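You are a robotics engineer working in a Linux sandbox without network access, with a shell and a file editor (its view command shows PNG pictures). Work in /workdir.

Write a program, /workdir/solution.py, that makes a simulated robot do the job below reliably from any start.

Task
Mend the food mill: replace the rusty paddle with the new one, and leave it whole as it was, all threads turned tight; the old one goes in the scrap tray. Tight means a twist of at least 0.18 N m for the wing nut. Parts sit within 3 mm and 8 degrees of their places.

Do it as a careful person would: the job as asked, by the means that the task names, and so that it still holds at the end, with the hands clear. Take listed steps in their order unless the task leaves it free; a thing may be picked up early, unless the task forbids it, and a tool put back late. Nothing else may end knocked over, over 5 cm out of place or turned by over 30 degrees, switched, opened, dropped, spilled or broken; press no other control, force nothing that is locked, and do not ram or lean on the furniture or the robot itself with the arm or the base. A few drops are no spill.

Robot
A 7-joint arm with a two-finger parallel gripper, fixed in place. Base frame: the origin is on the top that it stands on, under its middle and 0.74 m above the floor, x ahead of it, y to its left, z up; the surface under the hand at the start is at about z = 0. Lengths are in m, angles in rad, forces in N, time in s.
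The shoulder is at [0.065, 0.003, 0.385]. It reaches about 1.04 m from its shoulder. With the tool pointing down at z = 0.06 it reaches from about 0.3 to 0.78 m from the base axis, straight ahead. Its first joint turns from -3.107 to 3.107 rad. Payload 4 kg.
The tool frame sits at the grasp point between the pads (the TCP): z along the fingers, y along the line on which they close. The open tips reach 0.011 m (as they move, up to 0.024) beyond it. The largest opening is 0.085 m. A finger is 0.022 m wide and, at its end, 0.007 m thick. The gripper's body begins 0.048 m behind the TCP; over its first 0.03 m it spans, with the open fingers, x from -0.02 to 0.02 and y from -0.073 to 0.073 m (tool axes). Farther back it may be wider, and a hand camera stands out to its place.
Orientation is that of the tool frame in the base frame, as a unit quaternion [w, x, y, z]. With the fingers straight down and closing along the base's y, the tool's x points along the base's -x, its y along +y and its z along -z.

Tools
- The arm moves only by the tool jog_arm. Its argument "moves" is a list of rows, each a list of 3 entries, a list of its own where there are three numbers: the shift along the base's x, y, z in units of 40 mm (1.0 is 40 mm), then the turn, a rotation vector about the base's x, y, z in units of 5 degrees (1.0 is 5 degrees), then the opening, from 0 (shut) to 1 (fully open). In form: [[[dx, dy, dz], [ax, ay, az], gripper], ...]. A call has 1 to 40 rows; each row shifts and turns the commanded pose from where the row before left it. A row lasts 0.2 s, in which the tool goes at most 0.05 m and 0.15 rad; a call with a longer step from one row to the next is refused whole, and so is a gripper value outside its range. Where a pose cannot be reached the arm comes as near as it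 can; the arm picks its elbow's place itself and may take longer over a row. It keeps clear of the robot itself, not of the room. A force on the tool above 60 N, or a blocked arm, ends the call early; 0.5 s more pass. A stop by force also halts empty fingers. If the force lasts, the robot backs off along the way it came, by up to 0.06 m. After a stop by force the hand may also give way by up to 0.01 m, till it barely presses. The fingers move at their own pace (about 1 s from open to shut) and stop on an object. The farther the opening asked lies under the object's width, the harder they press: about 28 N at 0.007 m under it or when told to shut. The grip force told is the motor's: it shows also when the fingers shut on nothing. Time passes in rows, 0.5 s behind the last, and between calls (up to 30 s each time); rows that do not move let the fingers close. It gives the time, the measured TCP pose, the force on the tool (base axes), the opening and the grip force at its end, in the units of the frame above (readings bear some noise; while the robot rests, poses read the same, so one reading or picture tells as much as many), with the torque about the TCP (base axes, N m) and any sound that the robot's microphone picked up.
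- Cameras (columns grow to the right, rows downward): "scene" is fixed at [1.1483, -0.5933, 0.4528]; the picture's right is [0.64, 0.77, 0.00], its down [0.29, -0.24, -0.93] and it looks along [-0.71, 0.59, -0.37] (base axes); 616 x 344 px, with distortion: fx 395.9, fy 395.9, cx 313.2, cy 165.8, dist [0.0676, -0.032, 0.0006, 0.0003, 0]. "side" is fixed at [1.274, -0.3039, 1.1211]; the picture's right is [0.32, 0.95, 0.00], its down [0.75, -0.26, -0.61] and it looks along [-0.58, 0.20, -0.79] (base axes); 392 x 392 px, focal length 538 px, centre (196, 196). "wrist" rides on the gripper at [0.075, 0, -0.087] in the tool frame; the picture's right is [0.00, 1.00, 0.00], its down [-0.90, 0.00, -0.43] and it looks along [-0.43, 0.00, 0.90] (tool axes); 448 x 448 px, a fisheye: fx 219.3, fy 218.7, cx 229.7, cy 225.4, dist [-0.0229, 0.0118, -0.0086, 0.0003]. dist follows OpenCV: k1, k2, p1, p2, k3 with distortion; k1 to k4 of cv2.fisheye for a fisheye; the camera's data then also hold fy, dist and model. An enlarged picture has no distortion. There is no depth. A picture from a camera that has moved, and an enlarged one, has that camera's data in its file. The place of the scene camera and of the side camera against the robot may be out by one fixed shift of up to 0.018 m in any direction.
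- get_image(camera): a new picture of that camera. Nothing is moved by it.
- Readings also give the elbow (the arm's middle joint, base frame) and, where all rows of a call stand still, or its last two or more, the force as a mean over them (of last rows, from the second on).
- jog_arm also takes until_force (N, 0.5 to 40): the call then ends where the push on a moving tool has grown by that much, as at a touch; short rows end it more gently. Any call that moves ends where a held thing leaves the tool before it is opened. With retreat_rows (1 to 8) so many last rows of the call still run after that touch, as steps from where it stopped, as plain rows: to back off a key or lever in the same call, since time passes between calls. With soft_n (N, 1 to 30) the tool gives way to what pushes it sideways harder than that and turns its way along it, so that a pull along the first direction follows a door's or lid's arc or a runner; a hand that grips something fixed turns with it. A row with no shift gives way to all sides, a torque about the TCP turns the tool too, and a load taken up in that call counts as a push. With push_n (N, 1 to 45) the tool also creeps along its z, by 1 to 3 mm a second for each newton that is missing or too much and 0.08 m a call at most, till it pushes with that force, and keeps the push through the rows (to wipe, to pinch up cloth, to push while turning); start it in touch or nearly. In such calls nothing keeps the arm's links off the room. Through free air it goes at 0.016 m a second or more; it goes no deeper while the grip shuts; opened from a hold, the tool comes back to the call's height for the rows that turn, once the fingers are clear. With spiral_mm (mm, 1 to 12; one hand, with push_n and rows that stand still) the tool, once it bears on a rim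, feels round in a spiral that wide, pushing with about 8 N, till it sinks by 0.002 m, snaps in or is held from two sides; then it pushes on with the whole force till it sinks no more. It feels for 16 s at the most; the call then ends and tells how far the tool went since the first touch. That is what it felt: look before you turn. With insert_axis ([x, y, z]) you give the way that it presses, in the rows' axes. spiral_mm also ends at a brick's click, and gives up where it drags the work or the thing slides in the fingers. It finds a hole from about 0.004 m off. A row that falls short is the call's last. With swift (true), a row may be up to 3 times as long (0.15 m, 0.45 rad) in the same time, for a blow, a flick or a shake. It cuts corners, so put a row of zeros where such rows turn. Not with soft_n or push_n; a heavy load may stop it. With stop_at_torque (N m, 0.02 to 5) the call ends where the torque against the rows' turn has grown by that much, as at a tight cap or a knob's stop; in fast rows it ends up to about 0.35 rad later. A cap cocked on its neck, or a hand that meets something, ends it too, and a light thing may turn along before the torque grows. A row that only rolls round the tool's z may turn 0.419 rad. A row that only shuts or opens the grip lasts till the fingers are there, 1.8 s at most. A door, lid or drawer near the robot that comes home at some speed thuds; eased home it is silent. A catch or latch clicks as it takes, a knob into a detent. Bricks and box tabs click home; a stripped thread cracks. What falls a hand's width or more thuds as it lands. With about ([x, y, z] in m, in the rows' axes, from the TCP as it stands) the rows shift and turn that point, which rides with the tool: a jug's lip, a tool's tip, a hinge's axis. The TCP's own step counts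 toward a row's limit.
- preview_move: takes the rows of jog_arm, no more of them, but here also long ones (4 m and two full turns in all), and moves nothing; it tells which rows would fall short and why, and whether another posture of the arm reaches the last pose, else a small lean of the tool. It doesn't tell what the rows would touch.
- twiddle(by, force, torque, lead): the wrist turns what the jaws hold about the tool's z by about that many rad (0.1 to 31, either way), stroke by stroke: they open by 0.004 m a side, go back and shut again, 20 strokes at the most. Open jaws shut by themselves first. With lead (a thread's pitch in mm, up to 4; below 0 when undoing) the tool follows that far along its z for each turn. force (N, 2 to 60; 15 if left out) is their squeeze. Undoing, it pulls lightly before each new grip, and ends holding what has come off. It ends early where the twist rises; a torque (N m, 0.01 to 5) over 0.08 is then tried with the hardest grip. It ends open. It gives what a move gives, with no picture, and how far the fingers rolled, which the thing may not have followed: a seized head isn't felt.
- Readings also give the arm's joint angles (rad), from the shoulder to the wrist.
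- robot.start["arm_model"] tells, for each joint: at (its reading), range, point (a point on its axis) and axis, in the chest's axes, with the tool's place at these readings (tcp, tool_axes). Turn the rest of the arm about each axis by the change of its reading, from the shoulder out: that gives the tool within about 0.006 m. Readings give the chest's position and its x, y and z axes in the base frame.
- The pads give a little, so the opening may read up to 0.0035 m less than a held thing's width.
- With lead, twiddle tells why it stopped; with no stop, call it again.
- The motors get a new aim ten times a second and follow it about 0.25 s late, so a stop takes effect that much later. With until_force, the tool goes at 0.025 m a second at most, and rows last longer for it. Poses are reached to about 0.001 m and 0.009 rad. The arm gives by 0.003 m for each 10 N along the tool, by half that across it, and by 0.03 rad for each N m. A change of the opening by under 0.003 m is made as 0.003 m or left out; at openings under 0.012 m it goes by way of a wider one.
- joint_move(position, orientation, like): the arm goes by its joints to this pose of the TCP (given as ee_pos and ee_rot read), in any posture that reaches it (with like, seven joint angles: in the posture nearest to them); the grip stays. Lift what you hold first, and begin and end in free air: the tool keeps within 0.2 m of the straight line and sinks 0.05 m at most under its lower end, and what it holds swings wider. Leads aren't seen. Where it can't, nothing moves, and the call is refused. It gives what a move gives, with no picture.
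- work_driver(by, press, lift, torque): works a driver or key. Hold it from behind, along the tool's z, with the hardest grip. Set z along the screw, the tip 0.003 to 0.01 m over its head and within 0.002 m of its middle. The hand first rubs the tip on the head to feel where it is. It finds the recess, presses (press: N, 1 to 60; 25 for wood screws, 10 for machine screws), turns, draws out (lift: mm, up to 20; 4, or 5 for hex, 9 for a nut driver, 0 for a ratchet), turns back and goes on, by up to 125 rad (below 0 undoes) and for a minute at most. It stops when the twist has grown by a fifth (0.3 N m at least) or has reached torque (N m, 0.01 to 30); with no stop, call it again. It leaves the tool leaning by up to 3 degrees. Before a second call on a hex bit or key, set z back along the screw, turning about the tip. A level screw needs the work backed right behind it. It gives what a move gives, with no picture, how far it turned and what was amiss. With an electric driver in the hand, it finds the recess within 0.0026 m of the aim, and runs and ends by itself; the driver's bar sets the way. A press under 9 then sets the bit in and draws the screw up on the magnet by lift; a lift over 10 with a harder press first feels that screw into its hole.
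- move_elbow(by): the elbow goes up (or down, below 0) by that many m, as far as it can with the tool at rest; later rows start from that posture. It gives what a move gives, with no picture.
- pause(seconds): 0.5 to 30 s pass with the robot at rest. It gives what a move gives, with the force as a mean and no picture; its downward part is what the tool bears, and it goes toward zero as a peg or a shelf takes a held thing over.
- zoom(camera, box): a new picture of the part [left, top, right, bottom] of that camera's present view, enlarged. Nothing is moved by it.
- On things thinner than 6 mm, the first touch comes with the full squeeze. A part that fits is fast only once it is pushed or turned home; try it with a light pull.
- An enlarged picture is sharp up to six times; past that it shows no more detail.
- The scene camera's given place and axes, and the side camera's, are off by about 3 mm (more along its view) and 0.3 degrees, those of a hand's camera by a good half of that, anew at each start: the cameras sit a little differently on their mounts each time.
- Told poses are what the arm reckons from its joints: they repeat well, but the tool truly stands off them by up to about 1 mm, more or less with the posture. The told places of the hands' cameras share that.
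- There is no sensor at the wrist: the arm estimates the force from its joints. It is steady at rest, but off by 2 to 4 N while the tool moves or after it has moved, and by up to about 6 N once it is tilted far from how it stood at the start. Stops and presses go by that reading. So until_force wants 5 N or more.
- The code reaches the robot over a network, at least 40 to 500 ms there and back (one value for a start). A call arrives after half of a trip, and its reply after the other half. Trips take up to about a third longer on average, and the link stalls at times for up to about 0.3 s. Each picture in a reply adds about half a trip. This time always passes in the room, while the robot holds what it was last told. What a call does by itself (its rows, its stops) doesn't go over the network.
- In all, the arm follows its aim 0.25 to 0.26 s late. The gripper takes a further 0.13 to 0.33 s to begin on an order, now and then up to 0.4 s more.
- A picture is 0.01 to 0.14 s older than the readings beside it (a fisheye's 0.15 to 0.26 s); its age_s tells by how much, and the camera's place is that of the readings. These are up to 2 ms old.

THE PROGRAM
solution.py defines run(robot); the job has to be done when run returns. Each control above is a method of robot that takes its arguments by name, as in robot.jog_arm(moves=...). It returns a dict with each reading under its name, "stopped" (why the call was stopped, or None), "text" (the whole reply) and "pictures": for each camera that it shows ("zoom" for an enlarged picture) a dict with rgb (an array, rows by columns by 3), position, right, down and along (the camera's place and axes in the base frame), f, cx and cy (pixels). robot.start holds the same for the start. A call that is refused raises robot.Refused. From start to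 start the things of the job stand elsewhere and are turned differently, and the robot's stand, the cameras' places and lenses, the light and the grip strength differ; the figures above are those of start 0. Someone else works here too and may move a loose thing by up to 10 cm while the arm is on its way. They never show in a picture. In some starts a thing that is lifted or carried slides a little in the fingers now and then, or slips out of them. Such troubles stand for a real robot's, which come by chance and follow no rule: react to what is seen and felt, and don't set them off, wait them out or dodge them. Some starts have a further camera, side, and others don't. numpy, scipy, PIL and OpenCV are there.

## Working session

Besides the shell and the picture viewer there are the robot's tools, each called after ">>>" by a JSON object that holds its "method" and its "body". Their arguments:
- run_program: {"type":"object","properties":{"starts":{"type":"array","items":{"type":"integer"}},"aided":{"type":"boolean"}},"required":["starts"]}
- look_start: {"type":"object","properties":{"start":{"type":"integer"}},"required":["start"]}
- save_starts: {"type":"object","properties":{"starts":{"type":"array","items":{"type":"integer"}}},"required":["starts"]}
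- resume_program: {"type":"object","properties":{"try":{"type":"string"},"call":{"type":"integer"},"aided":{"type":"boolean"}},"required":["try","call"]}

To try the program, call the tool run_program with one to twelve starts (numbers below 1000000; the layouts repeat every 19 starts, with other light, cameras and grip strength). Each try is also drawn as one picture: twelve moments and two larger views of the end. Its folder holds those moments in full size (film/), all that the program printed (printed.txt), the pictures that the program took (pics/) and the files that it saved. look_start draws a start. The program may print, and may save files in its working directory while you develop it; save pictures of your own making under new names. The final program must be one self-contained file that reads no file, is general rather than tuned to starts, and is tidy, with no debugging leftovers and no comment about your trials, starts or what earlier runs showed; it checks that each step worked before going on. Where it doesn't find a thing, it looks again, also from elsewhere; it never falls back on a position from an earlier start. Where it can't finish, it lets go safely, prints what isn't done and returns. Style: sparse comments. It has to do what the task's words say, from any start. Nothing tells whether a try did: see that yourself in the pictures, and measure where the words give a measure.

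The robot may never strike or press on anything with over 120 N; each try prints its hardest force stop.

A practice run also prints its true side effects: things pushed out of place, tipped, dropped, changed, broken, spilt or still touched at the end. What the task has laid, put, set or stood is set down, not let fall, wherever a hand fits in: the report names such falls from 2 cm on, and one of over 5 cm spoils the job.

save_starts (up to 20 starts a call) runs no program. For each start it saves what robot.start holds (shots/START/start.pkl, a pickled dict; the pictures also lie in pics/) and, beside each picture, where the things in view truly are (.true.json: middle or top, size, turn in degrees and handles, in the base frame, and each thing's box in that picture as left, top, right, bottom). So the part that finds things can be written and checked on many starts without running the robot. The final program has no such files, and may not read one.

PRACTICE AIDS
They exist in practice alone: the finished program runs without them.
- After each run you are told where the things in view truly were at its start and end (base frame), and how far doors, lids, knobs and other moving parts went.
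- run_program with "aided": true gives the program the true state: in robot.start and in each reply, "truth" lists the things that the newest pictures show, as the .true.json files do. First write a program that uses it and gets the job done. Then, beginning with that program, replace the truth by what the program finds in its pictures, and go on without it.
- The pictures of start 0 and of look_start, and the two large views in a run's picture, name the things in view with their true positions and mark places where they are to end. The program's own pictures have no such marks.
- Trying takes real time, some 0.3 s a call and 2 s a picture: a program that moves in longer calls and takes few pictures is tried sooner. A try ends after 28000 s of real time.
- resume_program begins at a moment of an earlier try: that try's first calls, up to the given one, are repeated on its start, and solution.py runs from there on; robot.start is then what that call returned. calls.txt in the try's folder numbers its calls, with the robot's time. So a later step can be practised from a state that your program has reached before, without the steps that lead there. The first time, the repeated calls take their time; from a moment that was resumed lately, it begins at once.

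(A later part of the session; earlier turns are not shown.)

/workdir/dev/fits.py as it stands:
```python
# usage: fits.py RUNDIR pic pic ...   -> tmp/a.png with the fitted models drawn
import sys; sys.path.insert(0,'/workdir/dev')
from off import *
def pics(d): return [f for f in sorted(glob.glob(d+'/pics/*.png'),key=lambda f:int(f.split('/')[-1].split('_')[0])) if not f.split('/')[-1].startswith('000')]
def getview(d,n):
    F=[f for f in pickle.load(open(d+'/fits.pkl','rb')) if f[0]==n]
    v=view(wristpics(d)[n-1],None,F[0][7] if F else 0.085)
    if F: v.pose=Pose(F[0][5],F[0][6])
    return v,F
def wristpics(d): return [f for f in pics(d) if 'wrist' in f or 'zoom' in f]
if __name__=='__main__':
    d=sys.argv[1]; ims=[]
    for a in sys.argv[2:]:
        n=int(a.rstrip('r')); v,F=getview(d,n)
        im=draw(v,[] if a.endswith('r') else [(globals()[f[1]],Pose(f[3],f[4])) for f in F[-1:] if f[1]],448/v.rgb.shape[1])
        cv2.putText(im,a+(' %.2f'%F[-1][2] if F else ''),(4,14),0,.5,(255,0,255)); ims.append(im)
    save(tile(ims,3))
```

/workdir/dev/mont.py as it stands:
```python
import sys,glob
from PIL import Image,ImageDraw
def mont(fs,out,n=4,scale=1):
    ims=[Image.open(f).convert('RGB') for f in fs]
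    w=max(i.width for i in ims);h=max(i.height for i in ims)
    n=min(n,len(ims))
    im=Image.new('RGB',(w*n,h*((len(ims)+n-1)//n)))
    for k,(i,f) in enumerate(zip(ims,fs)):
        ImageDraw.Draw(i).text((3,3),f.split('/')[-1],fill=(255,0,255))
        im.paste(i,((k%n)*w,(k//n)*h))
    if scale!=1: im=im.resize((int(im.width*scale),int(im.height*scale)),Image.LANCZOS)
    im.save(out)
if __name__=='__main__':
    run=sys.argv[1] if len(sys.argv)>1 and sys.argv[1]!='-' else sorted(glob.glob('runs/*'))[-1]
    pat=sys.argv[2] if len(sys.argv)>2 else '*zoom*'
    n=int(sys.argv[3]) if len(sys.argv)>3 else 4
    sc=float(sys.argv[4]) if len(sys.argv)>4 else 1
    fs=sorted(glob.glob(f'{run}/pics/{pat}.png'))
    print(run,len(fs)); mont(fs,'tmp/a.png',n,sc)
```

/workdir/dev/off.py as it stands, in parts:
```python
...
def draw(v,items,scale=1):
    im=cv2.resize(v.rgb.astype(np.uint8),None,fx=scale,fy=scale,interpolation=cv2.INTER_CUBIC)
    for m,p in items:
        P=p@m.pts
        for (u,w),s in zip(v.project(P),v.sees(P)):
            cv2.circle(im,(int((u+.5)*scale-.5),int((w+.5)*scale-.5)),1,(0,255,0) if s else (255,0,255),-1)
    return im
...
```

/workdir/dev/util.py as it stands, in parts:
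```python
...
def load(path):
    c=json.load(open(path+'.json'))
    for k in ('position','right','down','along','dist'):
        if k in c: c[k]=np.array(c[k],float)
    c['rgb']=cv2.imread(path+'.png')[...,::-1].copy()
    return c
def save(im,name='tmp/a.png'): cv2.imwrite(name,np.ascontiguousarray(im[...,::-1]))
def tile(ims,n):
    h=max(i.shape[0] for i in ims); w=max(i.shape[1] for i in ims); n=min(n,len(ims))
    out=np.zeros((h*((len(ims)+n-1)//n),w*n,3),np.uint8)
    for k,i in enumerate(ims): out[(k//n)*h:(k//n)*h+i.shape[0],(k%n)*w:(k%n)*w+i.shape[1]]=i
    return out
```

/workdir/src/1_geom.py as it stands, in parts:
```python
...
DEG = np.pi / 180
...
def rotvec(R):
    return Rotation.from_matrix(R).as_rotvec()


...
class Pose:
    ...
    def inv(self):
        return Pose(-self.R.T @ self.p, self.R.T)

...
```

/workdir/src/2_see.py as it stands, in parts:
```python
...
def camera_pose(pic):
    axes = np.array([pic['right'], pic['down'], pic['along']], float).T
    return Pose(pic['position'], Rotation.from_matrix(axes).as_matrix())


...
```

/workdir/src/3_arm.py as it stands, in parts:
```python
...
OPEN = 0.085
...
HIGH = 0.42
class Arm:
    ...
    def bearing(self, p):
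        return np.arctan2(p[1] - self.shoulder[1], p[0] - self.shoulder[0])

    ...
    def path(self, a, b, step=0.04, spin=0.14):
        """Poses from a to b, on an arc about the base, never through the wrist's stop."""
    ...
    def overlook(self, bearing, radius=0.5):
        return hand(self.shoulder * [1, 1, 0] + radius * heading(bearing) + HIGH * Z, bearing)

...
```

View /workdir/tmp/a.png

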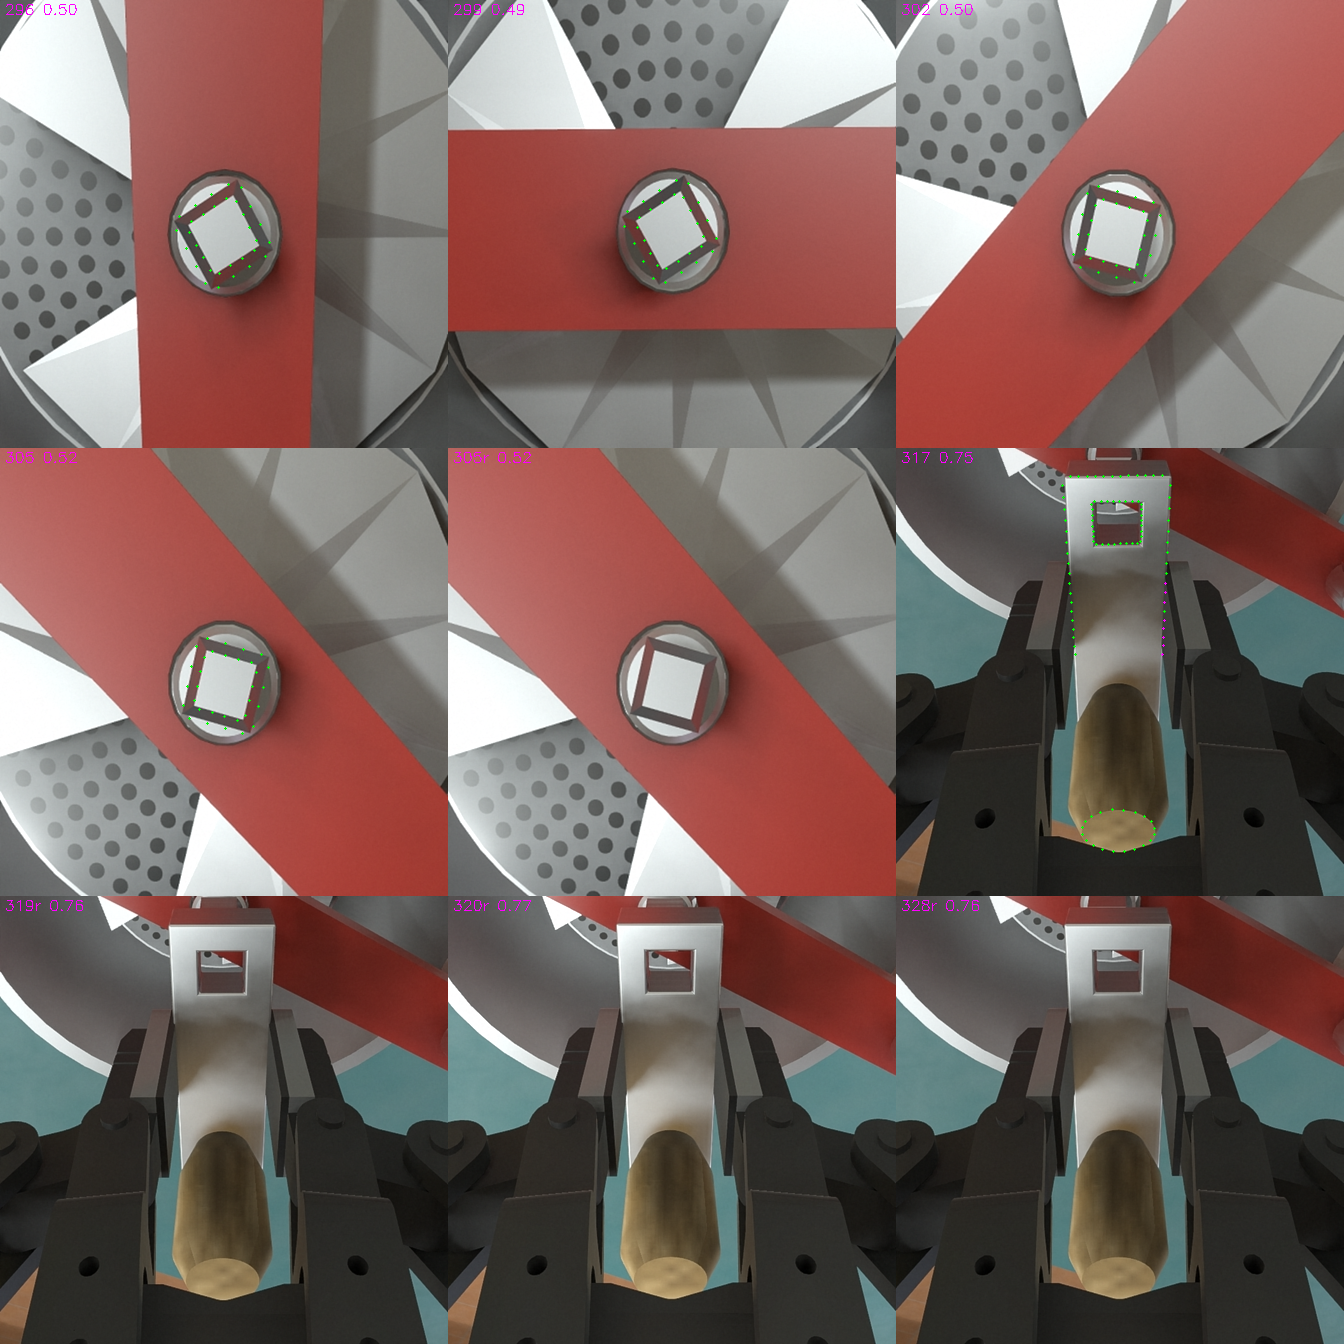

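```bash
cd /workdir && for s in 1 2 4 6 7; do echo == $s; grep -n -B7 -A0 "left the tool" runs/017_start$s/log.txt | grep -v "settled" | cut -c1-170; done
```

```text
== 1
383-[ 799  952.1]   match NUT 0.57 (445.4,100.0,0.1 y167.2 t0.0) pic 274
385-[ 801  955.7]     jog_arm {'until_force': 9} n 6 [444.9 100.2  24.7] F [-1.1  1.9  0.1] T 0.03 gap 46.4 |  | 
387-[ 807  959.1]   match NUT 0.54 (445.3,99.9,0.3 y167.2 t0.1) pic 277
388-[ 808  961.4]   grip 0 gap 16.0 F [-0.7  1.9  0.9] T 0.03 j [ 0.3   0.91  0.07  2.02 -0.28  0.21 -0.21]
389-[ 808  961.4] > lift 
390:[ 809  964.0]     jog_arm {} n 10 [445.3 100.4  61. ] F [-0.5  1.3 -0.1] T -0.03 gap 0.0 | stopped in row 10: the held thing left the tool; the commanded pose is now 
== 2
108-[ 266  288.0]   match NUT 0.73 (503.1,5.9,114.6 y68.0 t0.3) pic 96
109-[ 267  289.9]   grip 0 gap 16.4 F [ 2.  -1.1  1.4] T -0.06 j [ 0.21  0.7   0.3   1.87 -0.34  0.61 -1.26]
110-[ 269  293.8] > lift 
111-[ 275  298.3]   match NUT 0.81 (501.9,5.4,154.0 y-141.6 t0.3) pic 99
112-[ 275  298.3]   hold [ 0.23  0.08 23.21] axis [ 0.  -0.2] yaw -127.5 gap 16.0
113-[ 275  298.3] > set_down first wing nut
114:[ 276  301.1]     jog_arm {} n 15 [660.  144.2 162.5] F [-2.1 -0.9  2.3] T 0.09 gap 0.0 | stopped in row 10: the held thing left the tool; the commanded pose is now t
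--
296-[ 684  726.8]   match BRIDGE 0.79 (347.5,300.6,0.2 y-120.0 t0.2) pic 252
297-[ 685  728.6]   grip 0 gap 28.0 F [-1.4 -2.6  1.7] T 0.03 j [ 0.51  0.99 -0.44  1.95  1.    0.44 -0.66]
298-[ 685  728.6] > lift 
299-[ 691  733.1]   match BRIDGE 0.71 (346.7,300.6,35.9 y-120.2 t0.2) pic 255
300-[ 691  733.1]   hold [ 0.76 -0.4  25.62] axis [-0.3 -0. ] yaw -179.9 gap 28.0
301-[ 691  733.1] > fit bridge
302:[ 692  734.7]     jog_arm {} n 20 [346.8 300.6 163.9] F [-0.5  0.   1.5] T -0.06 gap 0.0 | stopped in row 4: the held thing left the tool; the commanded pose is now t
== 4
189-[ 432  478.0]   match NUT 0.84 (468.2,29.0,114.2 y71.8 t0.3) pic 145
190-[ 433  480.1]   grip 0 gap 16.6 F [ 0.  -0.4  0.6] T -0.08 j [ 0.27  0.66  0.28  1.99 -0.34  0.54 -1.26]
191-[ 435  483.9] > lift 
192-[ 441  488.3]   match NUT 0.86 (469.0,27.0,153.9 y-138.2 t0.1) pic 148
193-[ 441  488.3]   hold [-1.31 -0.28 23.23] axis [-0.1  0. ] yaw -128.0 gap 15.8
194-[ 441  488.3] > set_down second wing nut
195:[ 442  492.4]     jog_arm {} n 23 [ 437.2 -217.5  163.9] F [1.5 0.5 1.4] T -0.15 gap 0.0 | stopped in row 17: the held thing left the tool; the commanded pose is now 
== 6
189-[ 407  590.9]   match NUT 0.82 (712.3,-273.6,114.5 y44.3 t0.1) pic 134
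190-[ 408  593.6]   grip 0 gap 16.3 F [ 2.6 -0.5 -0.5] T -0.22 j [-0.26  1.29  0.66  0.54 -0.64  1.42 -1.39]
191-[ 410  598.5] > lift 
192-[ 412  601.4]   match NUT 0.81 (712.2,-273.3,154.6 y-135.7 t0.4) pic 135
193-[ 412  601.4]   hold [ 0.42  0.12 22.74] axis [0.  0.3] yaw -157.2 gap 16.3
194-[ 412  601.4] > set_down second wing nut
195:[ 413  604.9]     jog_arm {} n 16 [505.4   1.4 163.5] F [ 0.6 -0.1  0.3] T -0.17 gap 0.0 | stopped in row 10: the held thing left the tool; the commanded pose is now 
--
318-[ 682  933.6]   match NUT 0.83 (406.2,-177.3,0.9 y120.4 t0.2) pic 249
319-[ 683  936.4]   grip 0 gap 16.8 F [2.9 0.7 0.2] T -0.05 j [-0.44  0.9   0.04  2.05 -0.15  0.2  -0.42]
320-[ 683  936.4] > lift 
321-[ 689  942.2]   match NUT 0.70 (405.5,-177.7,36.8 y120.3 t0.3) pic 252
322-[ 689  942.2]   hold [ 1.1   0.07 25.54] axis [-0.2  0.6] yaw -179.9 gap 16.8
323-[ 689  942.2] > screw first wing nut
324:[ 690  945.0]     jog_arm {} n 32 [ 429.4 -175.6  164.2] F [ 2.2 -0.2  0.3] T -0.08 gap 0.0 | stopped in row 8: the held thing left the tool; the commanded pose is no
== 7
209-[ 453  636.0]   match BRIDGE 0.61 (573.7,-205.1,98.0 y135.1 t0.7) pic 155
210-[ 454  638.7]   grip 0 gap 28.0 F [-0.6  0.2  1.4] T 0.11 j [-0.38  0.88 -0.    1.45  0.01  0.8  -0.4 ]
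211-[ 454  638.7] > lift 
212-[ 460  644.6]   match BRIDGE 0.69 (573.7,-205.1,130.2 y135.3 t0.1) pic 158
213-[ 460  644.6]   hold [-0.77 -0.74 29.57] axis [0.2 0.3] yaw -180.0 gap 28.0
214-[ 460  644.6] > set_down bridge
215:[ 461  648.1]     jog_arm {} n 21 [537.3  49.8 168. ] F [-0.3 -0.2 -0.7] T 0.03 gap 0.0 | stopped in row 10: the held thing left the tool; the commanded pose is now t
--
430-[ 987 1328.3]   match NUT 0.82 (316.8,71.7,0.2 y166.8 t0.1) pic 370
432-[ 989 1332.6]     jog_arm {'until_force': 9} n 6 [316.8  72.2  25.5] F [-0.5  0.6 -0.8] T 0.06 gap 46.4 |  | 
434-[ 995 1337.0]   match NUT 0.72 (316.7,71.6,0.0 y166.8 t0.1) pic 373
435-[ 996 1339.6]   grip 0 gap 16.8 F [-0.5  0.5 -0.9] T 0.07 j [ 0.18  0.92 -0.11  2.44 -0.4  -0.23 -0.09]
436-[ 996 1339.6] > lift 
437:[ 997 1341.7]     jog_arm {} n 10 [317.3  71.9  55.7] F [-1.   0.3 -0.3] T 0.04 gap 0.0 | stopped in row 7: the held thing left the tool; the commanded pose is now th
```

```bash
cd /workdir && python - <<'E'
import sys; sys.path.insert(0,'dev')
from fits import *
ims=[]
for d,ns in (('runs/017_start1',(283,295,316)),('runs/017_start4',(169,))):
    for n in ns:
        v,F=getview(d,n)
        print(d,n,v.rgb.shape,v.pose.p,v.pic['f'])
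        ims.append(draw(v,[],448/v.rgb.shape[1]))
save(tile(ims,2))
E
```

```text
runs/017_start1 283 (448, 448, 3) [0.44665131 0.09973687 0.24168948] 999.1
runs/017_start1 295 (448, 448, 3) [0.42829788 0.12895233 0.27158508] 774.8
runs/017_start1 316 (448, 448, 3) [0.42649161 0.12654467 0.27168919] 775.7
runs/017_start4 169 (448, 448, 3) [ 0.40228759 -0.21984074  0.26920662] 784.8
```

View /workdir/tmp/a.png

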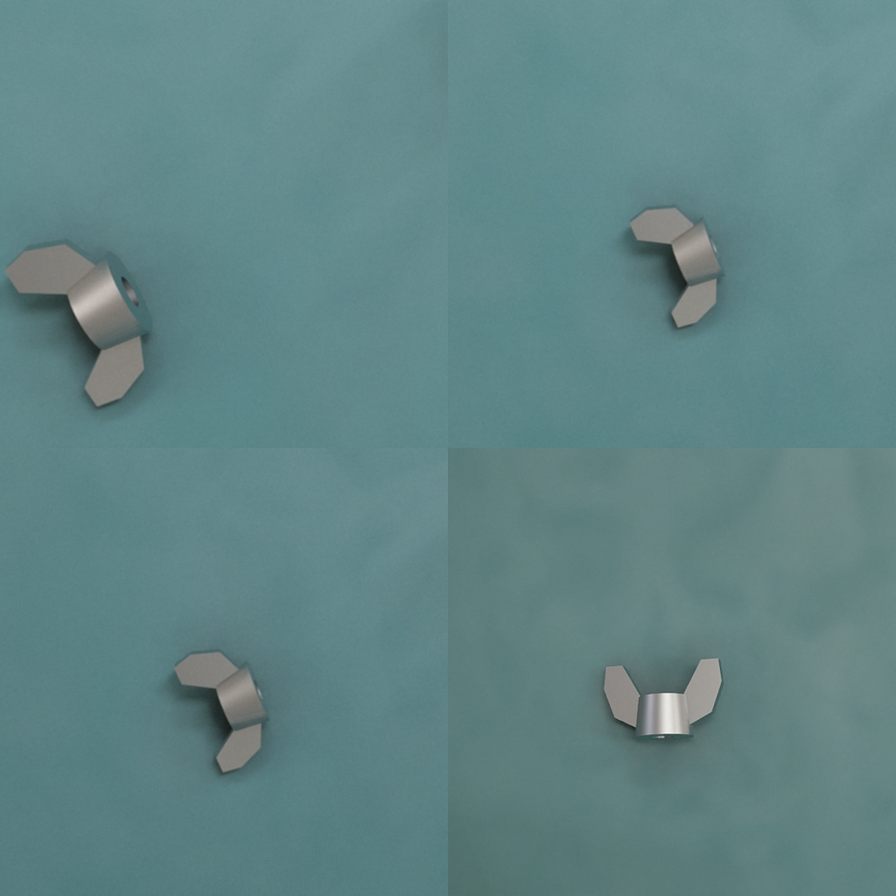

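```bash
cd /workdir && sed -n 215,262p runs/017_start7/log.txt | grep -v settled | cut -c1-150; echo; sed -n 1,40p runs/017_start12/log.txt | cut -c1-330; echo; cat runs/017_start16/log.txt | cut -c1-420; python - <<'E'
import pickle,numpy as np
for s in range(19):
    st=pickle.load(open(f'/workdir/shots/{s}/start.pkl','rb'))
    print(s,np.round(st['ee_pos'],3),np.round(st['ee_rot'],2),np.round(st['joint angles'],2),np.round(st['chest position'],3))
E
```

```text
[ 461  648.1]     jog_arm {} n 21 [537.3  49.8 168. ] F [-0.3 -0.2 -0.7] T 0.03 gap 0.0 | stopped in row 10: the held thing left the tool; the command
[ 461  648.1] ! set_down Lost it slipped out of the fingers
[ 467  652.6]   match BRIDGE 0.27 (571.0,-209.2,98.0 y134.0 t7.0) pic 161
[ 467  652.6] > hunt bridge
[ 473  658.9]   match BRIDGE 0.24 (572.7,-205.0,97.9 y135.2 t6.6) pic 164
[ 488  676.1]   match TRAY 0.91 (755.2,-389.7,-0.0 y-44.9 t0.1) pic 167
[ 488  676.1]   match TRAY 0.94 (756.2,-388.5,0.1 y45.1 t0.1) pic 168
[ 488  676.1]   match TRAY 0.72 (760.6,-383.7,0.1 y45.5 t0.2) pic 171
[ 494  683.1]   match BRIDGE 0.59 (551.5,34.2,0.1 y173.3 t0.1) pic 174
[ 500  688.0]   match BRIDGE 0.56 (551.5,34.1,0.2 y173.3 t0.2) pic 177
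[ 500  688.0] > take bridge
[ 506  694.5]   match BRIDGE 0.49 (551.5,34.2,0.1 y173.2 t0.1) pic 180
[ 506  694.5] > hunt bridge
[ 512  701.4]   match BRIDGE 0.61 (551.1,33.3,0.3 y173.8 t0.3) pic 183
[ 518  706.3]   match BRIDGE 0.58 (551.1,33.2,0.3 y173.8 t0.4) pic 186
[ 524  713.3]   match BRIDGE 0.54 (551.0,33.6,0.6 y173.5 t0.7) pic 189
[ 526  717.5]     jog_arm {'until_force': 9} n 6 [554.2  34.2  30.9] F [2.  0.1 7.1] T -0.14 gap 58.9 |  | 
[ 535  725.1]   match BRIDGE 0.08 (549.0,33.1,0.7 y174.0 t0.7) pic 192
[ 542  732.0]   match BRIDGE 0.15 (547.5,36.9,0.6 y168.6 t0.9) pic 195
[ 542  732.0] > hunt bridge
[ 548  738.9]   match BRIDGE 0.84 (546.7,14.2,0.6 y-178.2 t0.6) pic 198
[ 554  743.8]   match BRIDGE 0.85 (546.6,14.2,0.6 y-178.2 t0.5) pic 201
[ 560  750.3]   match BRIDGE 0.80 (546.6,14.5,0.4 y-178.2 t0.1) pic 204
[ 562  754.5]     jog_arm {'until_force': 9} n 6 [546.4  13.5  24.9] F [-0.6 -0.1  2.4] T 0.2 gap 57.3 |  | 
[ 570  761.2]   match BRIDGE 0.77 (546.1,14.3,0.1 y-178.2 t0.2) pic 207
[ 571  763.5]   grip 0 gap 28.0 F [-0.1 -0.2 -0.3] T 0.06 j [-0.12  1.01 -0.24  1.7   0.44  0.49 -0.37]
[ 571  763.5] > lift 
[ 577  769.3]   match BRIDGE 0.71 (545.9,13.7,35.6 y-178.1 t0.5) pic 210
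[ 577  769.3]   hold [-0.28 -0.72 25.56] axis [-0.5 -0.1] yaw -180.0 gap 28.0
[ 577  769.3] > set_down bridge
[ 578  774.3] > seat 
[ 583  777.3]   match BRIDGE 0.72 (421.3,205.0,29.0 y-150.1 t0.1) pic 213
[ 583  777.3]   hold [-0.27 -0.75 25.64] axis [-0.4 -0.1] yaw -179.9 gap 28.0
[ 585  781.8]     jog_arm {'until_force': 6} n 8 [422.4 205.5  25.2] F [ 0.4 -0.6 -0.4] T 0.28 gap 28.0 | stopped in row 8: the force on the tool chan
[ 585  781.8] > release 
[ 586  783.6]   grip 57 gap 57.6 F [-0.7 -0.6 -0.2] T 0.13 j [ 0.35  0.95 -0.24  1.94  0.6   0.33 -0.54]
[ 592  789.2]   match BRIDGE 0.81 (422.4,205.7,0.2 y-150.0 t0.0) pic 216
[ 592  789.2] > study rusty paddle
[ 598  796.8]   match PADDLE 0.68 (573.4,-205.5,43.9 y75.0 t0.2) pic 219
[ 598  796.8] > bring rusty paddle
[ 598  796.8] > take rusty paddle
[ 604  803.0]   match PADDLE 0.64 (573.3,-205.8,43.7 y75.0 t0.2) pic 222

[  14   11.5]   match MILL 0.83 (599.2,260.1,-1.3 y-0.2 t0.0) pic 6
[  20   17.5]   match MILL 0.84 (601.3,260.8,-1.1 y-0.1 t0.0) pic 9
[  26   23.6]   match MILL 0.74 (599.1,259.9,-1.3 y-0.2 t0.0) pic 12
[  28   27.9]   match MILL 0.80 (600.5,258.2,-1.3 y-0.2 t0.0) pic 13
[  28   27.9]   cal True [ 0.93 -0.96 -1.54 -0.13 -0.02  0.02] (600.3,259.6,0.0 y-0.2 t0.0)
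[  47   43.1]   match TRAY 0.65 (777.1,212.0,0.0 y-42.4 t0.2) pic 16
[  47   43.1]   match TRAY 0.74 (779.8,211.0,-0.0 y-42.8 t0.1) pic 19
[  47   43.1]   match TRAY 0.80 (781.2,211.3,0.0 y-43.0 t0.2) pic 22
[  47   43.1] > hunt new paddle
[  47   43.1]   match TRAY 0.65 (777.1,212.0,0.0 y-42.4 t0.2) pic 16
[  47   43.1]   match TRAY 0.74 (779.8,211.0,-0.0 y-42.8 t0.1) pic 19
[  47   43.1]   match TRAY 0.80 (781.2,211.3,0.0 y-43.0 t0.2) pic 22
[  48   51.7]     jog_arm {} n 32 [ -8.2 236.4 326.2] F [-0.3 -1.3  1.2] T 0.03 gap 85.3 |  | out of reach, approached as far as the arm can: row 25 (row 25: the arm would meet the robot's body; short by 0.009 m and 0.035 rad)
[  48   51.7] ! hunt Failed the hand fell short of its goal
[  48   51.7] > withdraw 
[  49   52.6] end; cpu 4

[   1    1.0]     jog_arm {} n 2 [ 69.5 455.  381.8] F [2.5 0.2 0.3] T 0.0 gap 85.2 | stopped in row 2: the arm was blocked (arm near the robot's body); the commanded pose is n | 
[   1    1.0] > withdraw 
[   2    1.9] end; cpu 0
0 [ 0.419 -0.006  0.4  ] [0. 0. 1. 0.] [ 2.07 -0.7   1.37  1.76  0.69  1.56  2.37] [ 0.    -0.     0.385]
1 [ 0.324 -0.327  0.373] [0. 0. 1. 0.] [-0.86  0.3   0.05  1.61 -0.02  1.23 -2.23] [-0.    -0.     0.385]
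2 [0.476 0.335 0.322] [0. 0. 1. 0.] [ 0.59  0.6  -0.16  1.3   0.09  1.25  2.4 ] [0.    0.    0.385]
3 [0.427 0.1   0.413] [0. 0. 1. 0.] [-0.57  0.38 -1.17  1.61  0.36  1.39  2.5 ] [0.    0.    0.385]
4 [0.451 0.148 0.342] [0. 0. 1. 0.] [-0.21  0.44 -0.82  1.66  0.35  1.18  2.45] [0.    0.    0.385]
5 [ 0.418 -0.313  0.394] [ 0.  0.  1. -0.] [-0.5   0.42  0.34  1.38 -0.14  1.36 -2.3 ] [-0.    -0.     0.385]
6 [0.51  0.188 0.322] [ 0. -0.  1.  0.] [-0.03  0.6  -0.71  1.47  0.4   1.23  2.42] [-0.    -0.     0.385]
7 [ 0.435 -0.326  0.339] [0. 0. 1. 0.] [-0.61  0.5   0.18  1.42 -0.09  1.23 -2.35] [-0.    -0.     0.385]
8 [ 0.199 -0.455  0.314] [ 0.  0.  1. -0.] [-1.22  0.47  0.09  1.55 -0.04  1.12 -1.82] [0.    0.    0.385]
9 [0.437 0.146 0.374] [0. 0. 1. 0.] [-0.18  0.35 -0.74  1.64  0.24  1.25  2.53] [-0.     0.     0.385]
10 [0.469 0.247 0.367] [-0.  0.  1. -0.] [ 0.22  0.49 -0.51  1.41  0.24  1.3   2.4 ] [0.    0.    0.385]
11 [-0.074 -0.454  0.327] [ 0. -0.  1.  0.] [-1.81  0.45  0.07  1.53 -0.04  1.16 -1.25] [ 0.    -0.     0.385]
12 [0.512 0.033 0.36 ] [0. 0. 1. 0.] [-0.51  0.55 -0.94  1.51  0.45  1.31  2.66] [-0.     0.     0.385]
13 [-0.046  0.457  0.343] [0. 0. 1. 0.] [ 1.71  0.44 -0.13  1.51  0.06  1.2   1.29] [0.    0.    0.385]
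14 [0.536 0.085 0.309] [0. 0. 1. 0.] [-0.38  0.7  -0.98  1.5   0.59  1.26  2.47] [ 0.    -0.     0.385]
15 [ 0.436 -0.325  0.395] [ 0. -0.  1.  0.] [-0.54  0.46  0.28  1.3  -0.13  1.4  -2.32] [ 0.    -0.     0.385]
16 [0.07  0.454 0.371] [0. 0. 1. 0.] [ 1.48  0.38 -0.09  1.5   0.04  1.26  1.56] [-0.    -0.     0.385]
17 [ 0.46  -0.002  0.411] [0. 0. 1. 0.] [ 2.23 -0.84  1.34  1.61  0.82  1.72  2.29] [-0.     0.     0.385]
18 [0.123 0.443 0.365] [ 0.  0.  1. -0.] [ 1.34  0.37 -0.12  1.54  0.05  1.24  1.67] [0.    0.    0.385]
```

```bash
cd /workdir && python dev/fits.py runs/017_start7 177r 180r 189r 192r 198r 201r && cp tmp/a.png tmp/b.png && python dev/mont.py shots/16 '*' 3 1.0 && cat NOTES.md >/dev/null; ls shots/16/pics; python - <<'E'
import pickle,numpy as np
for s in (16,13,0):
    st=pickle.load(open(f'/workdir/shots/{s}/start.pkl','rb'))
    print(st.keys()); print(st['text'][:1500]); print(st['arm_model'])
    break
E
```

```text
shots/16 3
000_scene.json
000_scene.png
000_scene.true.json
000_side.json
000_side.png
000_side.true.json
000_wrist.json
000_wrist.png
000_wrist.true.json
dict_keys(['stopped', 'text', 'clock', 'ee_pos', 'ee_rot', 'wrist_force', 'torque', 'finger_gap', 'gripper_force', 'joint angles', 'elbow', 'chest position', 'chest axes', 'pictures', 'arm_model'])
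clock: 0.0
ee_pos: [0.07, 0.4545, 0.3714]
ee_rot: [0.0, 0.0, 1.0, 0.0]
wrist_force: [0.1, 0.2, 0.0]
torque: [-0.03, 0.03, 0.0]
finger_gap: 0.0852
gripper_force: 0.0
joint angles: [1.482, 0.38, -0.094, 1.499, 0.037, 1.264, 1.56]
elbow: [0.0788, 0.1548, 0.7762]
chest position: [-0.0001, -0.0, 0.3848]
chest axes: [[1.0, -0.0004, 0.0], [0.0004, 1.0, 0.0], [0.0, 0.0, 1.0]]
{'at': [1.48248, 0.38101, -0.09372, 1.49871, 0.03683, 1.26362, 1.56102], 'range': [[-3.05433, 3.05433], [-2.19911, 2.19911], [-3.05433, 3.05433], [0.03491, 2.53073], [-3.05433, 3.05433], [-2.04204, 2.04204], [-3.05433, 3.05433]], 'point': [[0.06, 0.0, -0.1283], [0.0654, -0.0005, 0.0], [0.0786, 0.0769, 0.1953], [0.0791, 0.1548, 0.3908], [0.0708, 0.3535, 0.328], [0.0697, 0.4544, 0.296], [0.0695, 0.4545, 0.1286]], 'axis': [[0.0, 0.0, 1.0], [-0.9961, 0.0882, 0.0], [-0.0328, -0.3704, -0.9283], [-0.9994, 0.0013, 0.0348], [0.0093, -0.9531, 0.3024], [-1.0, -0.0098, -0.0002], [-0.0002, 0.0, 1.0]], 'slides': [False, False, False, False, False, False, False], 'tcp': [0.0696, 0.4545, -0.0135], 'tool_axes': [[-1.0, -0.0001, -0.0002], [-0.0001, 1.0, 0.0], [0.0002, 0.0, -1.0]]}
```

View /workdir/tmp/b.png

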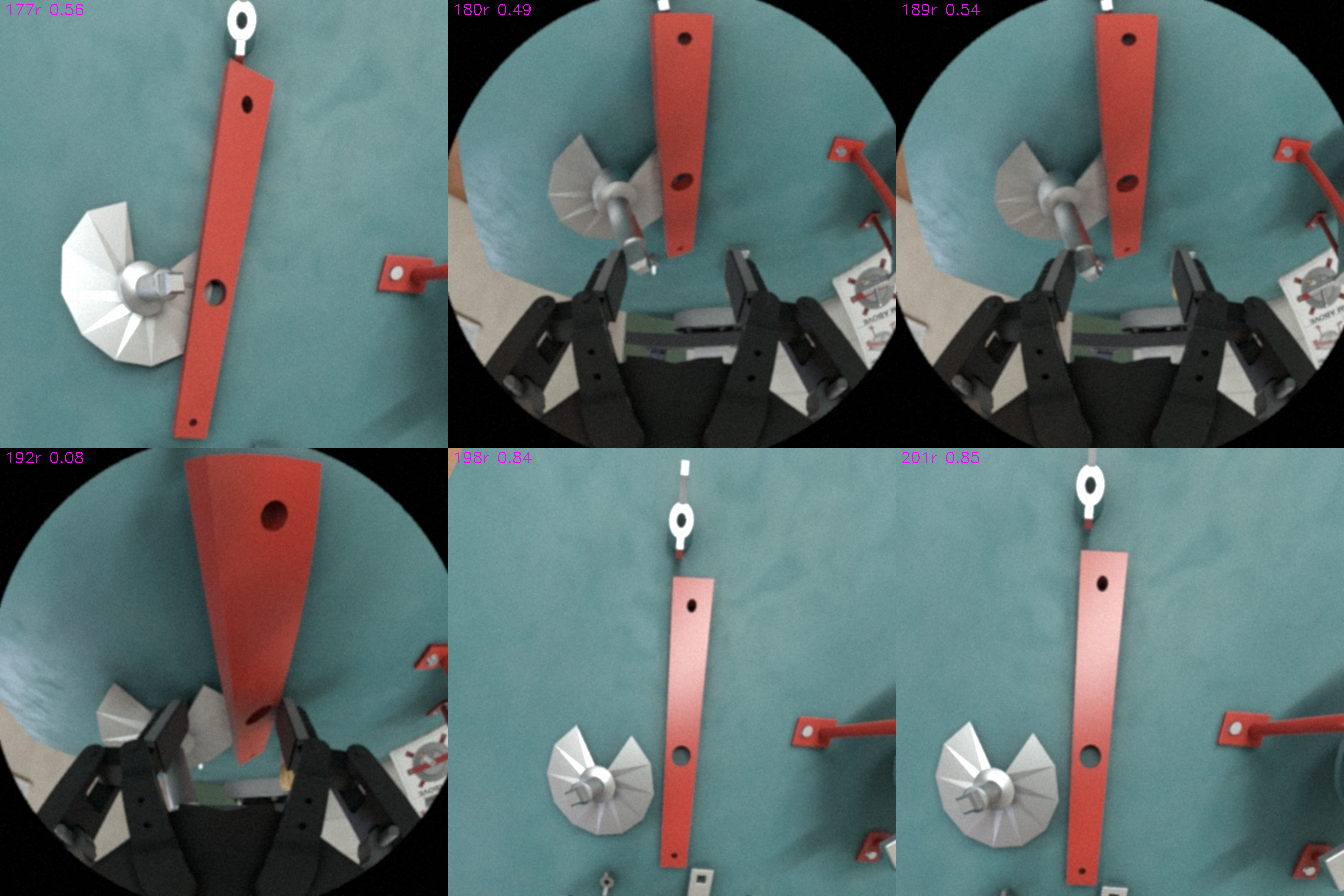

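View /workdir/tmp/a.png

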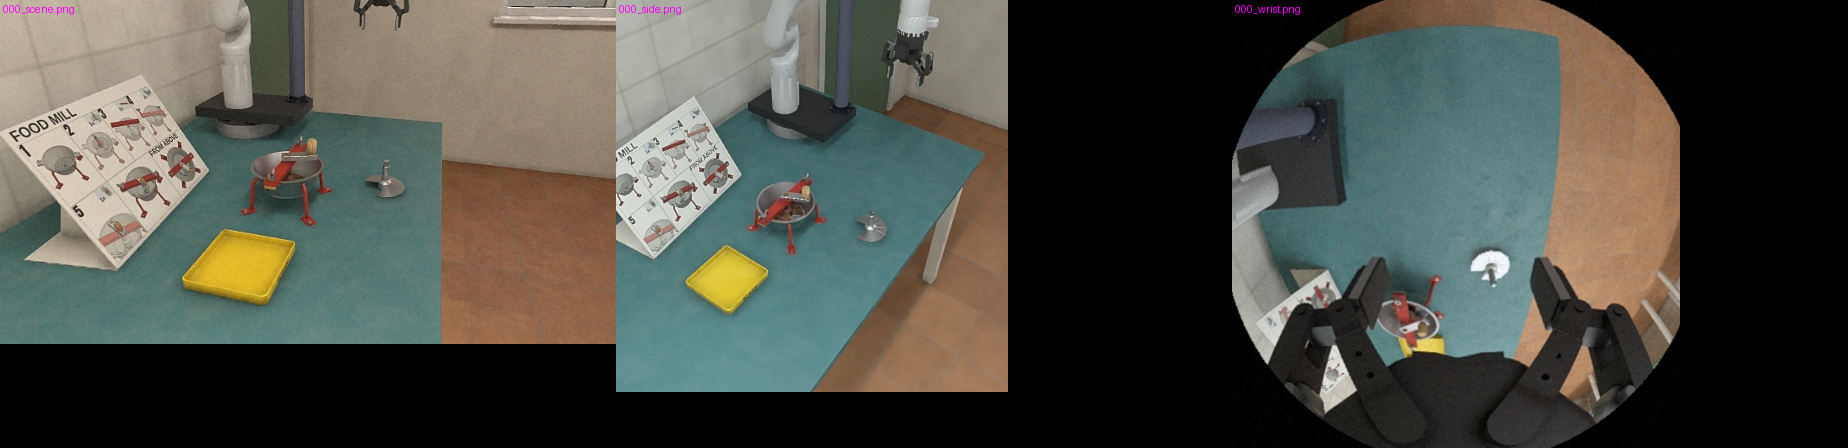

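```bash
cd /workdir && cat dev/util.py | head -50; python - <<'E'
import sys; sys.path.insert(0,'dev')
from off import *
for s in range(19):
    T={}
    for f in glob.glob(f'shots/{s}/pics/*.true.json'):
        d=json.load(open(f))
        for t in (d if isinstance(d,list) else d.get('things',d)):
            T[t['name']]=t
    if s==0: print(json.dumps(T)[:1800])
    o=[]
    for k,t in T.items():
        if any(w in k for w in ('mill','tray','new','leaf')) :
            p=np.array(t.get('middle',t.get('top')))
            o.append(f"{k[:9]} ({p[0]:.2f},{p[1]:.2f}) b{np.arctan2(p[1],p[0]-.06):.2f} r{np.hypot(p[1],p[0]-.06):.2f}")
    print(s,' | '.join(sorted(o)))
E
```

```text
import json,numpy as np,cv2,glob
def load(path):
    c=json.load(open(path+'.json'))
    for k in ('position','right','down','along','dist'):
        if k in c: c[k]=np.array(c[k],float)
    c['rgb']=cv2.imread(path+'.png')[...,::-1].copy()
    return c
def save(im,name='tmp/a.png'): cv2.imwrite(name,np.ascontiguousarray(im[...,::-1]))
def tile(ims,n):
    h=max(i.shape[0] for i in ims); w=max(i.shape[1] for i in ims); n=min(n,len(ims))
    out=np.zeros((h*((len(ims)+n-1)//n),w*n,3),np.uint8)
    for k,i in enumerate(ims): out[(k//n)*h:(k//n)*h+i.shape[0],(k%n)*w:(k%n)*w+i.shape[1]]=i
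    return out
{"new paddle": {"name": "new paddle", "centre": [0.462, 0.11, 0.042], "size": [0.102, 0.102, 0.084], "yaw": -90.0, "tilt": 0, "foot_top_z": [0.0, 0.084], "box": [339, 153, 367, 189]}, "red bridge": {"name": "red bridge", "centre": [0.537, -0.099, 0.103], "size": [0.224, 0.028, 0.01], "yaw": 135.0, "tilt": 0, "foot_top_z": [0.098, 0.108], "box": [293, 156, 317, 201]}, "mill crank": {"name": "mill crank", "centre": [0.545, -0.07, 0.135], "size": [0.081, 0.024, 0.048], "yaw": 75.0, "tilt": 4, "foot_top_z": [0.108, 0.161], "box": [299, 148, 337, 174]}, "wing nut": {"name": "wing nut", "centre": [0.468, -0.03, 0.118], "size": [0.036, 0.018, 0.02], "yaw": 135.0, "tilt": 0, "foot_top_z": [0.108, 0.128], "box": [307, 148, 315, 159]}, "rusty paddle": {"name": "rusty paddle", "centre": [0.537, -0.099, 0.086], "size": [0.102, 0.102, 0.084], "yaw": 75.0, "tilt": 0, "foot_top_z": [0.044, 0.128], "box": [287, 164, 323, 194]}, "scrap": {"name": "scrap", "top": [0.66, -0.236, 0.004], "size": [0.154, 0.154], "yaw": -37.0}}Traceback (most recent call last):
  File "<stdin>", line 14, in <module>
IndexError: too many indices for array: array is 0-dimensional, but 1 were indexed
```

```bash
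cd /workdir && python - <<'E'
import sys; sys.path.insert(0,'dev')
from off import *
for s in range(19):
    T={}
    for f in glob.glob(f'shots/{s}/pics/*.true.json'):
        d=json.load(open(f))
        for t in (d if isinstance(d,list) else d.get('things',d)):
            T[t['name']]=t
    o=[]
    for k,t in T.items():
        if any(w in k for w in ('bridge','scrap','new')) :
            p=np.array(t.get('centre',t.get('top')))
            o.append(f"{k[:6]} ({p[0]:.2f},{p[1]:5.2f}) b{np.arctan2(p[1],p[0]-.06):5.2f} r{np.hypot(p[1],p[0]-.06):.2f} y{t['yaw']:4.0f}")
    print(f'{s:2d}',' | '.join(sorted(o)))
# post
def ray(pic,u,v):
    K=np.array([[pic['f'],0,pic['cx']],[0,pic.get('fy',pic['f']),pic['cy']],[0,0,1]])
    q=cv2.undistortPoints(np.array([[[u,v]]],float),K,pic.get('dist',np.zeros(5)))[0,0]
    return pic['position'],pic['right']*q[0]+pic['down']*q[1]+pic['along']
a=load('shots/16/pics/000_scene');b=load('shots/16/pics/000_side')
def tri(ua,ub):
    (p,d),(q,e)=ray(a,*ua),ray(b,*ub)
    t=np.linalg.lstsq(np.c_[d,-e],q-p,rcond=None)[0]; return np.round(p+t[0]*d,3),np.round(q+t[1]*e,3)
print('post',tri((298,97),(229,109)))
print('plate corner',tri((297,112),(213,134)))
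E
```

```text
 0 new pa (0.46, 0.11) b 0.27 r0.42 y -90 | red br (0.54,-0.10) b-0.20 r0.49 y 135 | scrap (0.66,-0.24) b-0.37 r0.64 y -37
 1 new pa (0.38,-0.02) b-0.05 r0.32 y 162 | red br (0.57,-0.20) b-0.38 r0.55 y 135 | scrap (0.68,-0.33) b-0.49 r0.70 y -31
 2 new pa (0.39, 0.11) b 0.33 r0.34 y 160 | red br (0.57,-0.06) b-0.12 r0.52 y 135 | scrap (0.76,-0.25) b-0.34 r0.74 y 135
 3 new pa (0.40, 0.13) b 0.36 r0.36 y  20 | red br (0.50,-0.13) b-0.29 r0.46 y 135 | scrap (0.65,-0.26) b-0.42 r0.64 y-154
 4 new pa (0.65, 0.33) b 0.51 r0.67 y  51 | red br (0.54, 0.10) b 0.20 r0.49 y  45 | scrap  (0.41,-0.02) b-0.07 r0.35 y  75 | scrap (0.41,-0.02) b-0.07 r0.35 y  75
 5 new pa (0.54, 0.06) b 0.13 r0.48 y -70 | red br (0.57,-0.13) b-0.26 r0.53 y 135 | scrap (0.76,-0.32) b-0.43 r0.77 y 135
 6 new pa (0.64, 0.01) b 0.02 r0.58 y-129 | red br (0.64,-0.20) b-0.34 r0.62 y 135 | scrap (0.78,-0.33) b-0.43 r0.79 y 149
 7 new pa (0.55, 0.09) b 0.18 r0.50 y   6 | red br (0.57,-0.20) b-0.38 r0.55 y 135 | scrap (0.76,-0.39) b-0.51 r0.80 y 135
 8 new pa (0.54,-0.02) b-0.04 r0.48 y  68 | red br (0.50,-0.20) b-0.43 r0.49 y 135 | scrap (0.69,-0.39) b-0.56 r0.74 y 135
 9 new pa (0.46, 0.08) b 0.21 r0.40 y-153 | red br (0.54,-0.10) b-0.20 r0.49 y 135 | scrap (0.72,-0.28) b-0.40 r0.72 y 135
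10 new pa (0.66, 0.48) b 0.68 r0.77 y  48 | red br (0.47, 0.38) b 0.75 r0.56 y  45 | scrap  (0.38, 0.23) b 0.63 r0.39 y 125 | scrap (0.38, 0.23) b 0.63 r0.39 y 125
11 new pa (0.25,-0.28) b-0.98 r0.34 y 180 | red br (0.21,-0.45) b-1.25 r0.47 y  90 | scrap (0.24,-0.62) b-1.29 r0.64 y 128
12 new pa (0.28, 0.26) b 0.87 r0.35 y 103 | red br (0.60, 0.26) b 0.45 r0.60 y 180 | scrap (0.78, 0.21) b 0.29 r0.75 y-133
13 new pa (0.04, 0.82) b 1.60 r0.82 y 167 | red br (0.16, 0.60) b 1.41 r0.61 y  90 | scrap  (0.20, 0.41) b 1.25 r0.43 y-133 | scrap (0.20, 0.41) b 1.25 r0.43 y-133
14 new pa (0.40, 0.16) b 0.43 r0.38 y -35 | red br (0.54,-0.10) b-0.20 r0.49 y 135 | scrap  (0.64,-0.19) b-0.32 r0.61 y-180 | scrap (0.64,-0.19) b-0.32 r0.61 y-180
15 new pa (0.48, 0.13) b 0.31 r0.44 y 127 | red br (0.54,-0.10) b-0.20 r0.49 y 135 | scrap (0.68,-0.22) b-0.34 r0.66 y -58
16 new pa (0.33, 0.53) b 1.11 r0.59 y -24 | red br (0.45, 0.31) b 0.67 r0.50 y 180 | scrap (0.71, 0.31) b 0.45 r0.72 y 180
17 new pa (0.42, 0.05) b 0.14 r0.36 y-151 | red br (0.54,-0.24) b-0.47 r0.53 y 135 | scrap (0.72,-0.42) b-0.57 r0.79 y 135
18 new pa (0.50, 0.64) b 0.97 r0.78 y  47 | red br (0.33, 0.52) b 1.10 r0.59 y  45 | scrap  (0.19, 0.41) b 1.27 r0.43 y 111 | scrap (0.19, 0.41) b 1.27 r0.43 y 111
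post (array([-0.054,  0.168,  0.118]), array([-0.057,  0.189,  0.105]))
plate corner (array([0.117, 0.221, 0.121]), array([0.115, 0.235, 0.112]))
```

```bash
cd /workdir && sed -n 14,24p runs/017_start8/calls.txt | cut -c1-300; ls runs/017_start8/pics | head -20; for f in $(ls runs/017_start8/pics/*.json | sed -n 8,13p); do echo $f; cat $f | tr -d ' \n' | cut -c1-420; echo; done; python - <<'E'
import sys; sys.path.insert(0,'dev')
from off import *
for s in (0,1,6,8):
    st=pickle.load(open(f'/workdir/shots/{s}/start.pkl','rb'))
    w,x,y,z=st['ee_rot']
    M=Pose(st['ee_pos'],Rotation.from_quat([x,y,z,w]).as_matrix()).inv()@camera_pose(st['pictures']['wrist'])
    print(s,M.p*1000,rotvec(M.R)/DEG,st['ee_rot'],st['pictures']['wrist']['right'],st['pictures']['wrist']['along'],st['pictures']['wrist']['position'])
E
```

```text
14 11.9 s zoom
15 16.1 s jog_arm
16 16.2 s zoom
17 20.4 s jog_arm
18 20.5 s zoom
19 21.3 s jog_arm
20 21.4 s zoom
21 22.2 s jog_arm
22 22.3 s zoom
23 26.5 s jog_arm
24 26.5 s zoom
000_scene.json
000_scene.png
000_side.json
000_side.png
000_wrist.json
000_wrist.png
004_wrist.json
004_wrist.png
007_wrist.json
007_wrist.png
009_wrist.json
009_wrist.png
011_zoom.json
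011_zoom.png
014_zoom.json
014_zoom.png
016_zoom.json
016_zoom.png
019_zoom.json
019_zoom.png
runs/017_start8/pics/014_zoom.json
{"position":[0.5659,-0.2422,0.4066],"right":[-0.4315,-0.9021,0.0006],"down":[-0.8136,0.3894,0.4319],"along":[-0.3899,0.1858,-0.9019],"f":522.3,"cx":222.9,"cy":371.5,"age_s":0.191}

runs/017_start8/pics/016_zoom.json
{"position":[0.5659,-0.2422,0.4066],"right":[-0.4315,-0.9021,0.0006],"down":[-0.8136,0.3895,0.4319],"along":[-0.3899,0.1858,-0.9019],"f":522.3,"cx":222.9,"cy":371.5,"age_s":0.182}

runs/017_start8/pics/019_zoom.json
{"position":[0.4427,-0.2489,0.3057],"right":[-0.5751,0.818,0.004],"down":[0.7391,0.5176,0.4311],"along":[0.3506,0.2509,-0.9023],"f":319.5,"cx":223.1,"cy":299.4,"age_s":0.189}

runs/017_start8/pics/021_zoom.json
{"position":[0.5692,-0.2387,0.2958],"right":[-0.425,-0.9051,0.0036],"down":[-0.8162,0.3849,0.4308],"along":[-0.3913,0.1802,-0.9024],"f":326.1,"cx":226.9,"cy":301.3,"age_s":0.169}

runs/017_start8/pics/024_zoom.json
{"position":[0.5692,-0.2388,0.296],"right":[-0.4255,-0.9049,0.0037],"down":[-0.8161,0.3854,0.4306],"along":[-0.391,0.1802,-0.9026],"f":326.1,"cx":226.9,"cy":301.3,"age_s":0.193}

runs/017_start8/pics/026_zoom.json
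{"position":[0.5692,-0.2388,0.2959],"right":[-0.4255,-0.9049,0.0037],"down":[-0.8161,0.3854,0.4306],"along":[-0.3911,0.1802,-0.9025],"f":326.1,"cx":226.9,"cy":301.3,"age_s":0.174}

0 [ 75.6009952    0.09759801 -86.7       ] [-19.99893393 -19.88282208  88.34720775] [0.0, 0.002, 1.0, 0.0] [0.0031 1.     0.0011] [ 4.294e-01 -3.000e-04 -9.031e-01] [ 0.343  -0.0061  0.4868]
1 [ 74.7   0.5 -86.9] [-20.01895593 -19.99586124  88.3846122 ] [0.0, 0.0, 1.0, 0.0] [1.e-04 1.e+00 3.e-04] [ 4.307e-01  2.000e-04 -9.025e-01] [ 0.2489 -0.3261  0.4602]
6 [ 75.3004494   -0.14939955 -86.8       ] [-20.00023667 -19.97876463  88.4317398 ] [0.0, -0.001, 1.0, 0.0] [-1.2e-03  1.0e+00  4.0e-04] [ 4.303e-01  9.000e-04 -9.027e-01] [0.4347 0.1877 0.4093]
8 [ 75.3          0.12619957 -86.9004262 ] [-19.97391865 -19.96865311  88.34721842] [0.0, 0.0, 1.0, -0.001] [-6.0e-04  1.0e+00 -2.1e-03] [ 0.43   -0.0016 -0.9028] [ 0.1238 -0.4544  0.4006]
```

```bash
cd /workdir && cat > dev/t20.py <<'E'

def run(robot):
    np.set_printoptions(suppress=True, linewidth=200, precision=2)
    arm = Arm(robot)
    def show(tag, rep):
        w,x,y,z = rep['ee_rot']
        P = Pose(rep['ee_pos'], Rotation.from_quat([x,y,z,w]).as_matrix())
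        return P
    print('start', arm.mount.p*1000, rotvec(arm.mount.R)/DEG, np.round(arm.joints,2), arm.elbow)
    b = arm.bearing(arm.pose.p)
    for k in range(4):
        goal = arm.overlook(b + (1.0 - b) * (k + 1) / 4 if b > 1 else b + 0.1 * k, 0.46) + (0.36 + 0.02*k - HIGH) * Z
        ok = arm.run([(p, OPEN) for p in arm.path(arm.aim, goal)] + [(goal, OPEN)] * 2)
        print('moved', ok, arm.stopped, np.round(arm.joints,2), arm.elbow*1000)
        for j in range(2):
            A = arm.pose
            rep = robot.get_image(camera='wrist')
            C = camera_pose(rep['pictures']['wrist'])
            M = A.inv() @ C
            print('  jog ', M.p*1000, rotvec(M.R)/DEG, A.p*1000, C.p*1000, [k for k in rep if k not in ('text','pictures')] if k+j==0 else '')
            if 'ee_pos' in rep:
                M = show('', rep).inv() @ C
                print('  pic ', M.p*1000, rotvec(M.R)/DEG)
            arm.run([(arm.aim, OPEN)])
    for b, r, z in ((1.2,.5,.42),(1.4,.5,.42),(1.6,.5,.42),(1.8,.5,.42),(2.0,.5,.42),(1.6,.4,.32),(1.6,.34,.32),(1.3,.34,.32),(1.0,.34,.32),(0.5,.3,.32)):
        goal = arm.overlook(b, r) + (z - HIGH) * Z
        ok = arm.run([(p, OPEN) for p in arm.path(arm.aim, goal)] + [(goal, OPEN)] * 2)
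        print(b, r, z, ok, arm.stopped, 'miss', (arm.pose.p-goal.p)*1000, np.round(arm.joints,2), arm.elbow*1000)
E
cat src/1_geom.py src/2_see.py src/3_arm.py dev/t20.py > solution.py
```

```text
(no output)
```

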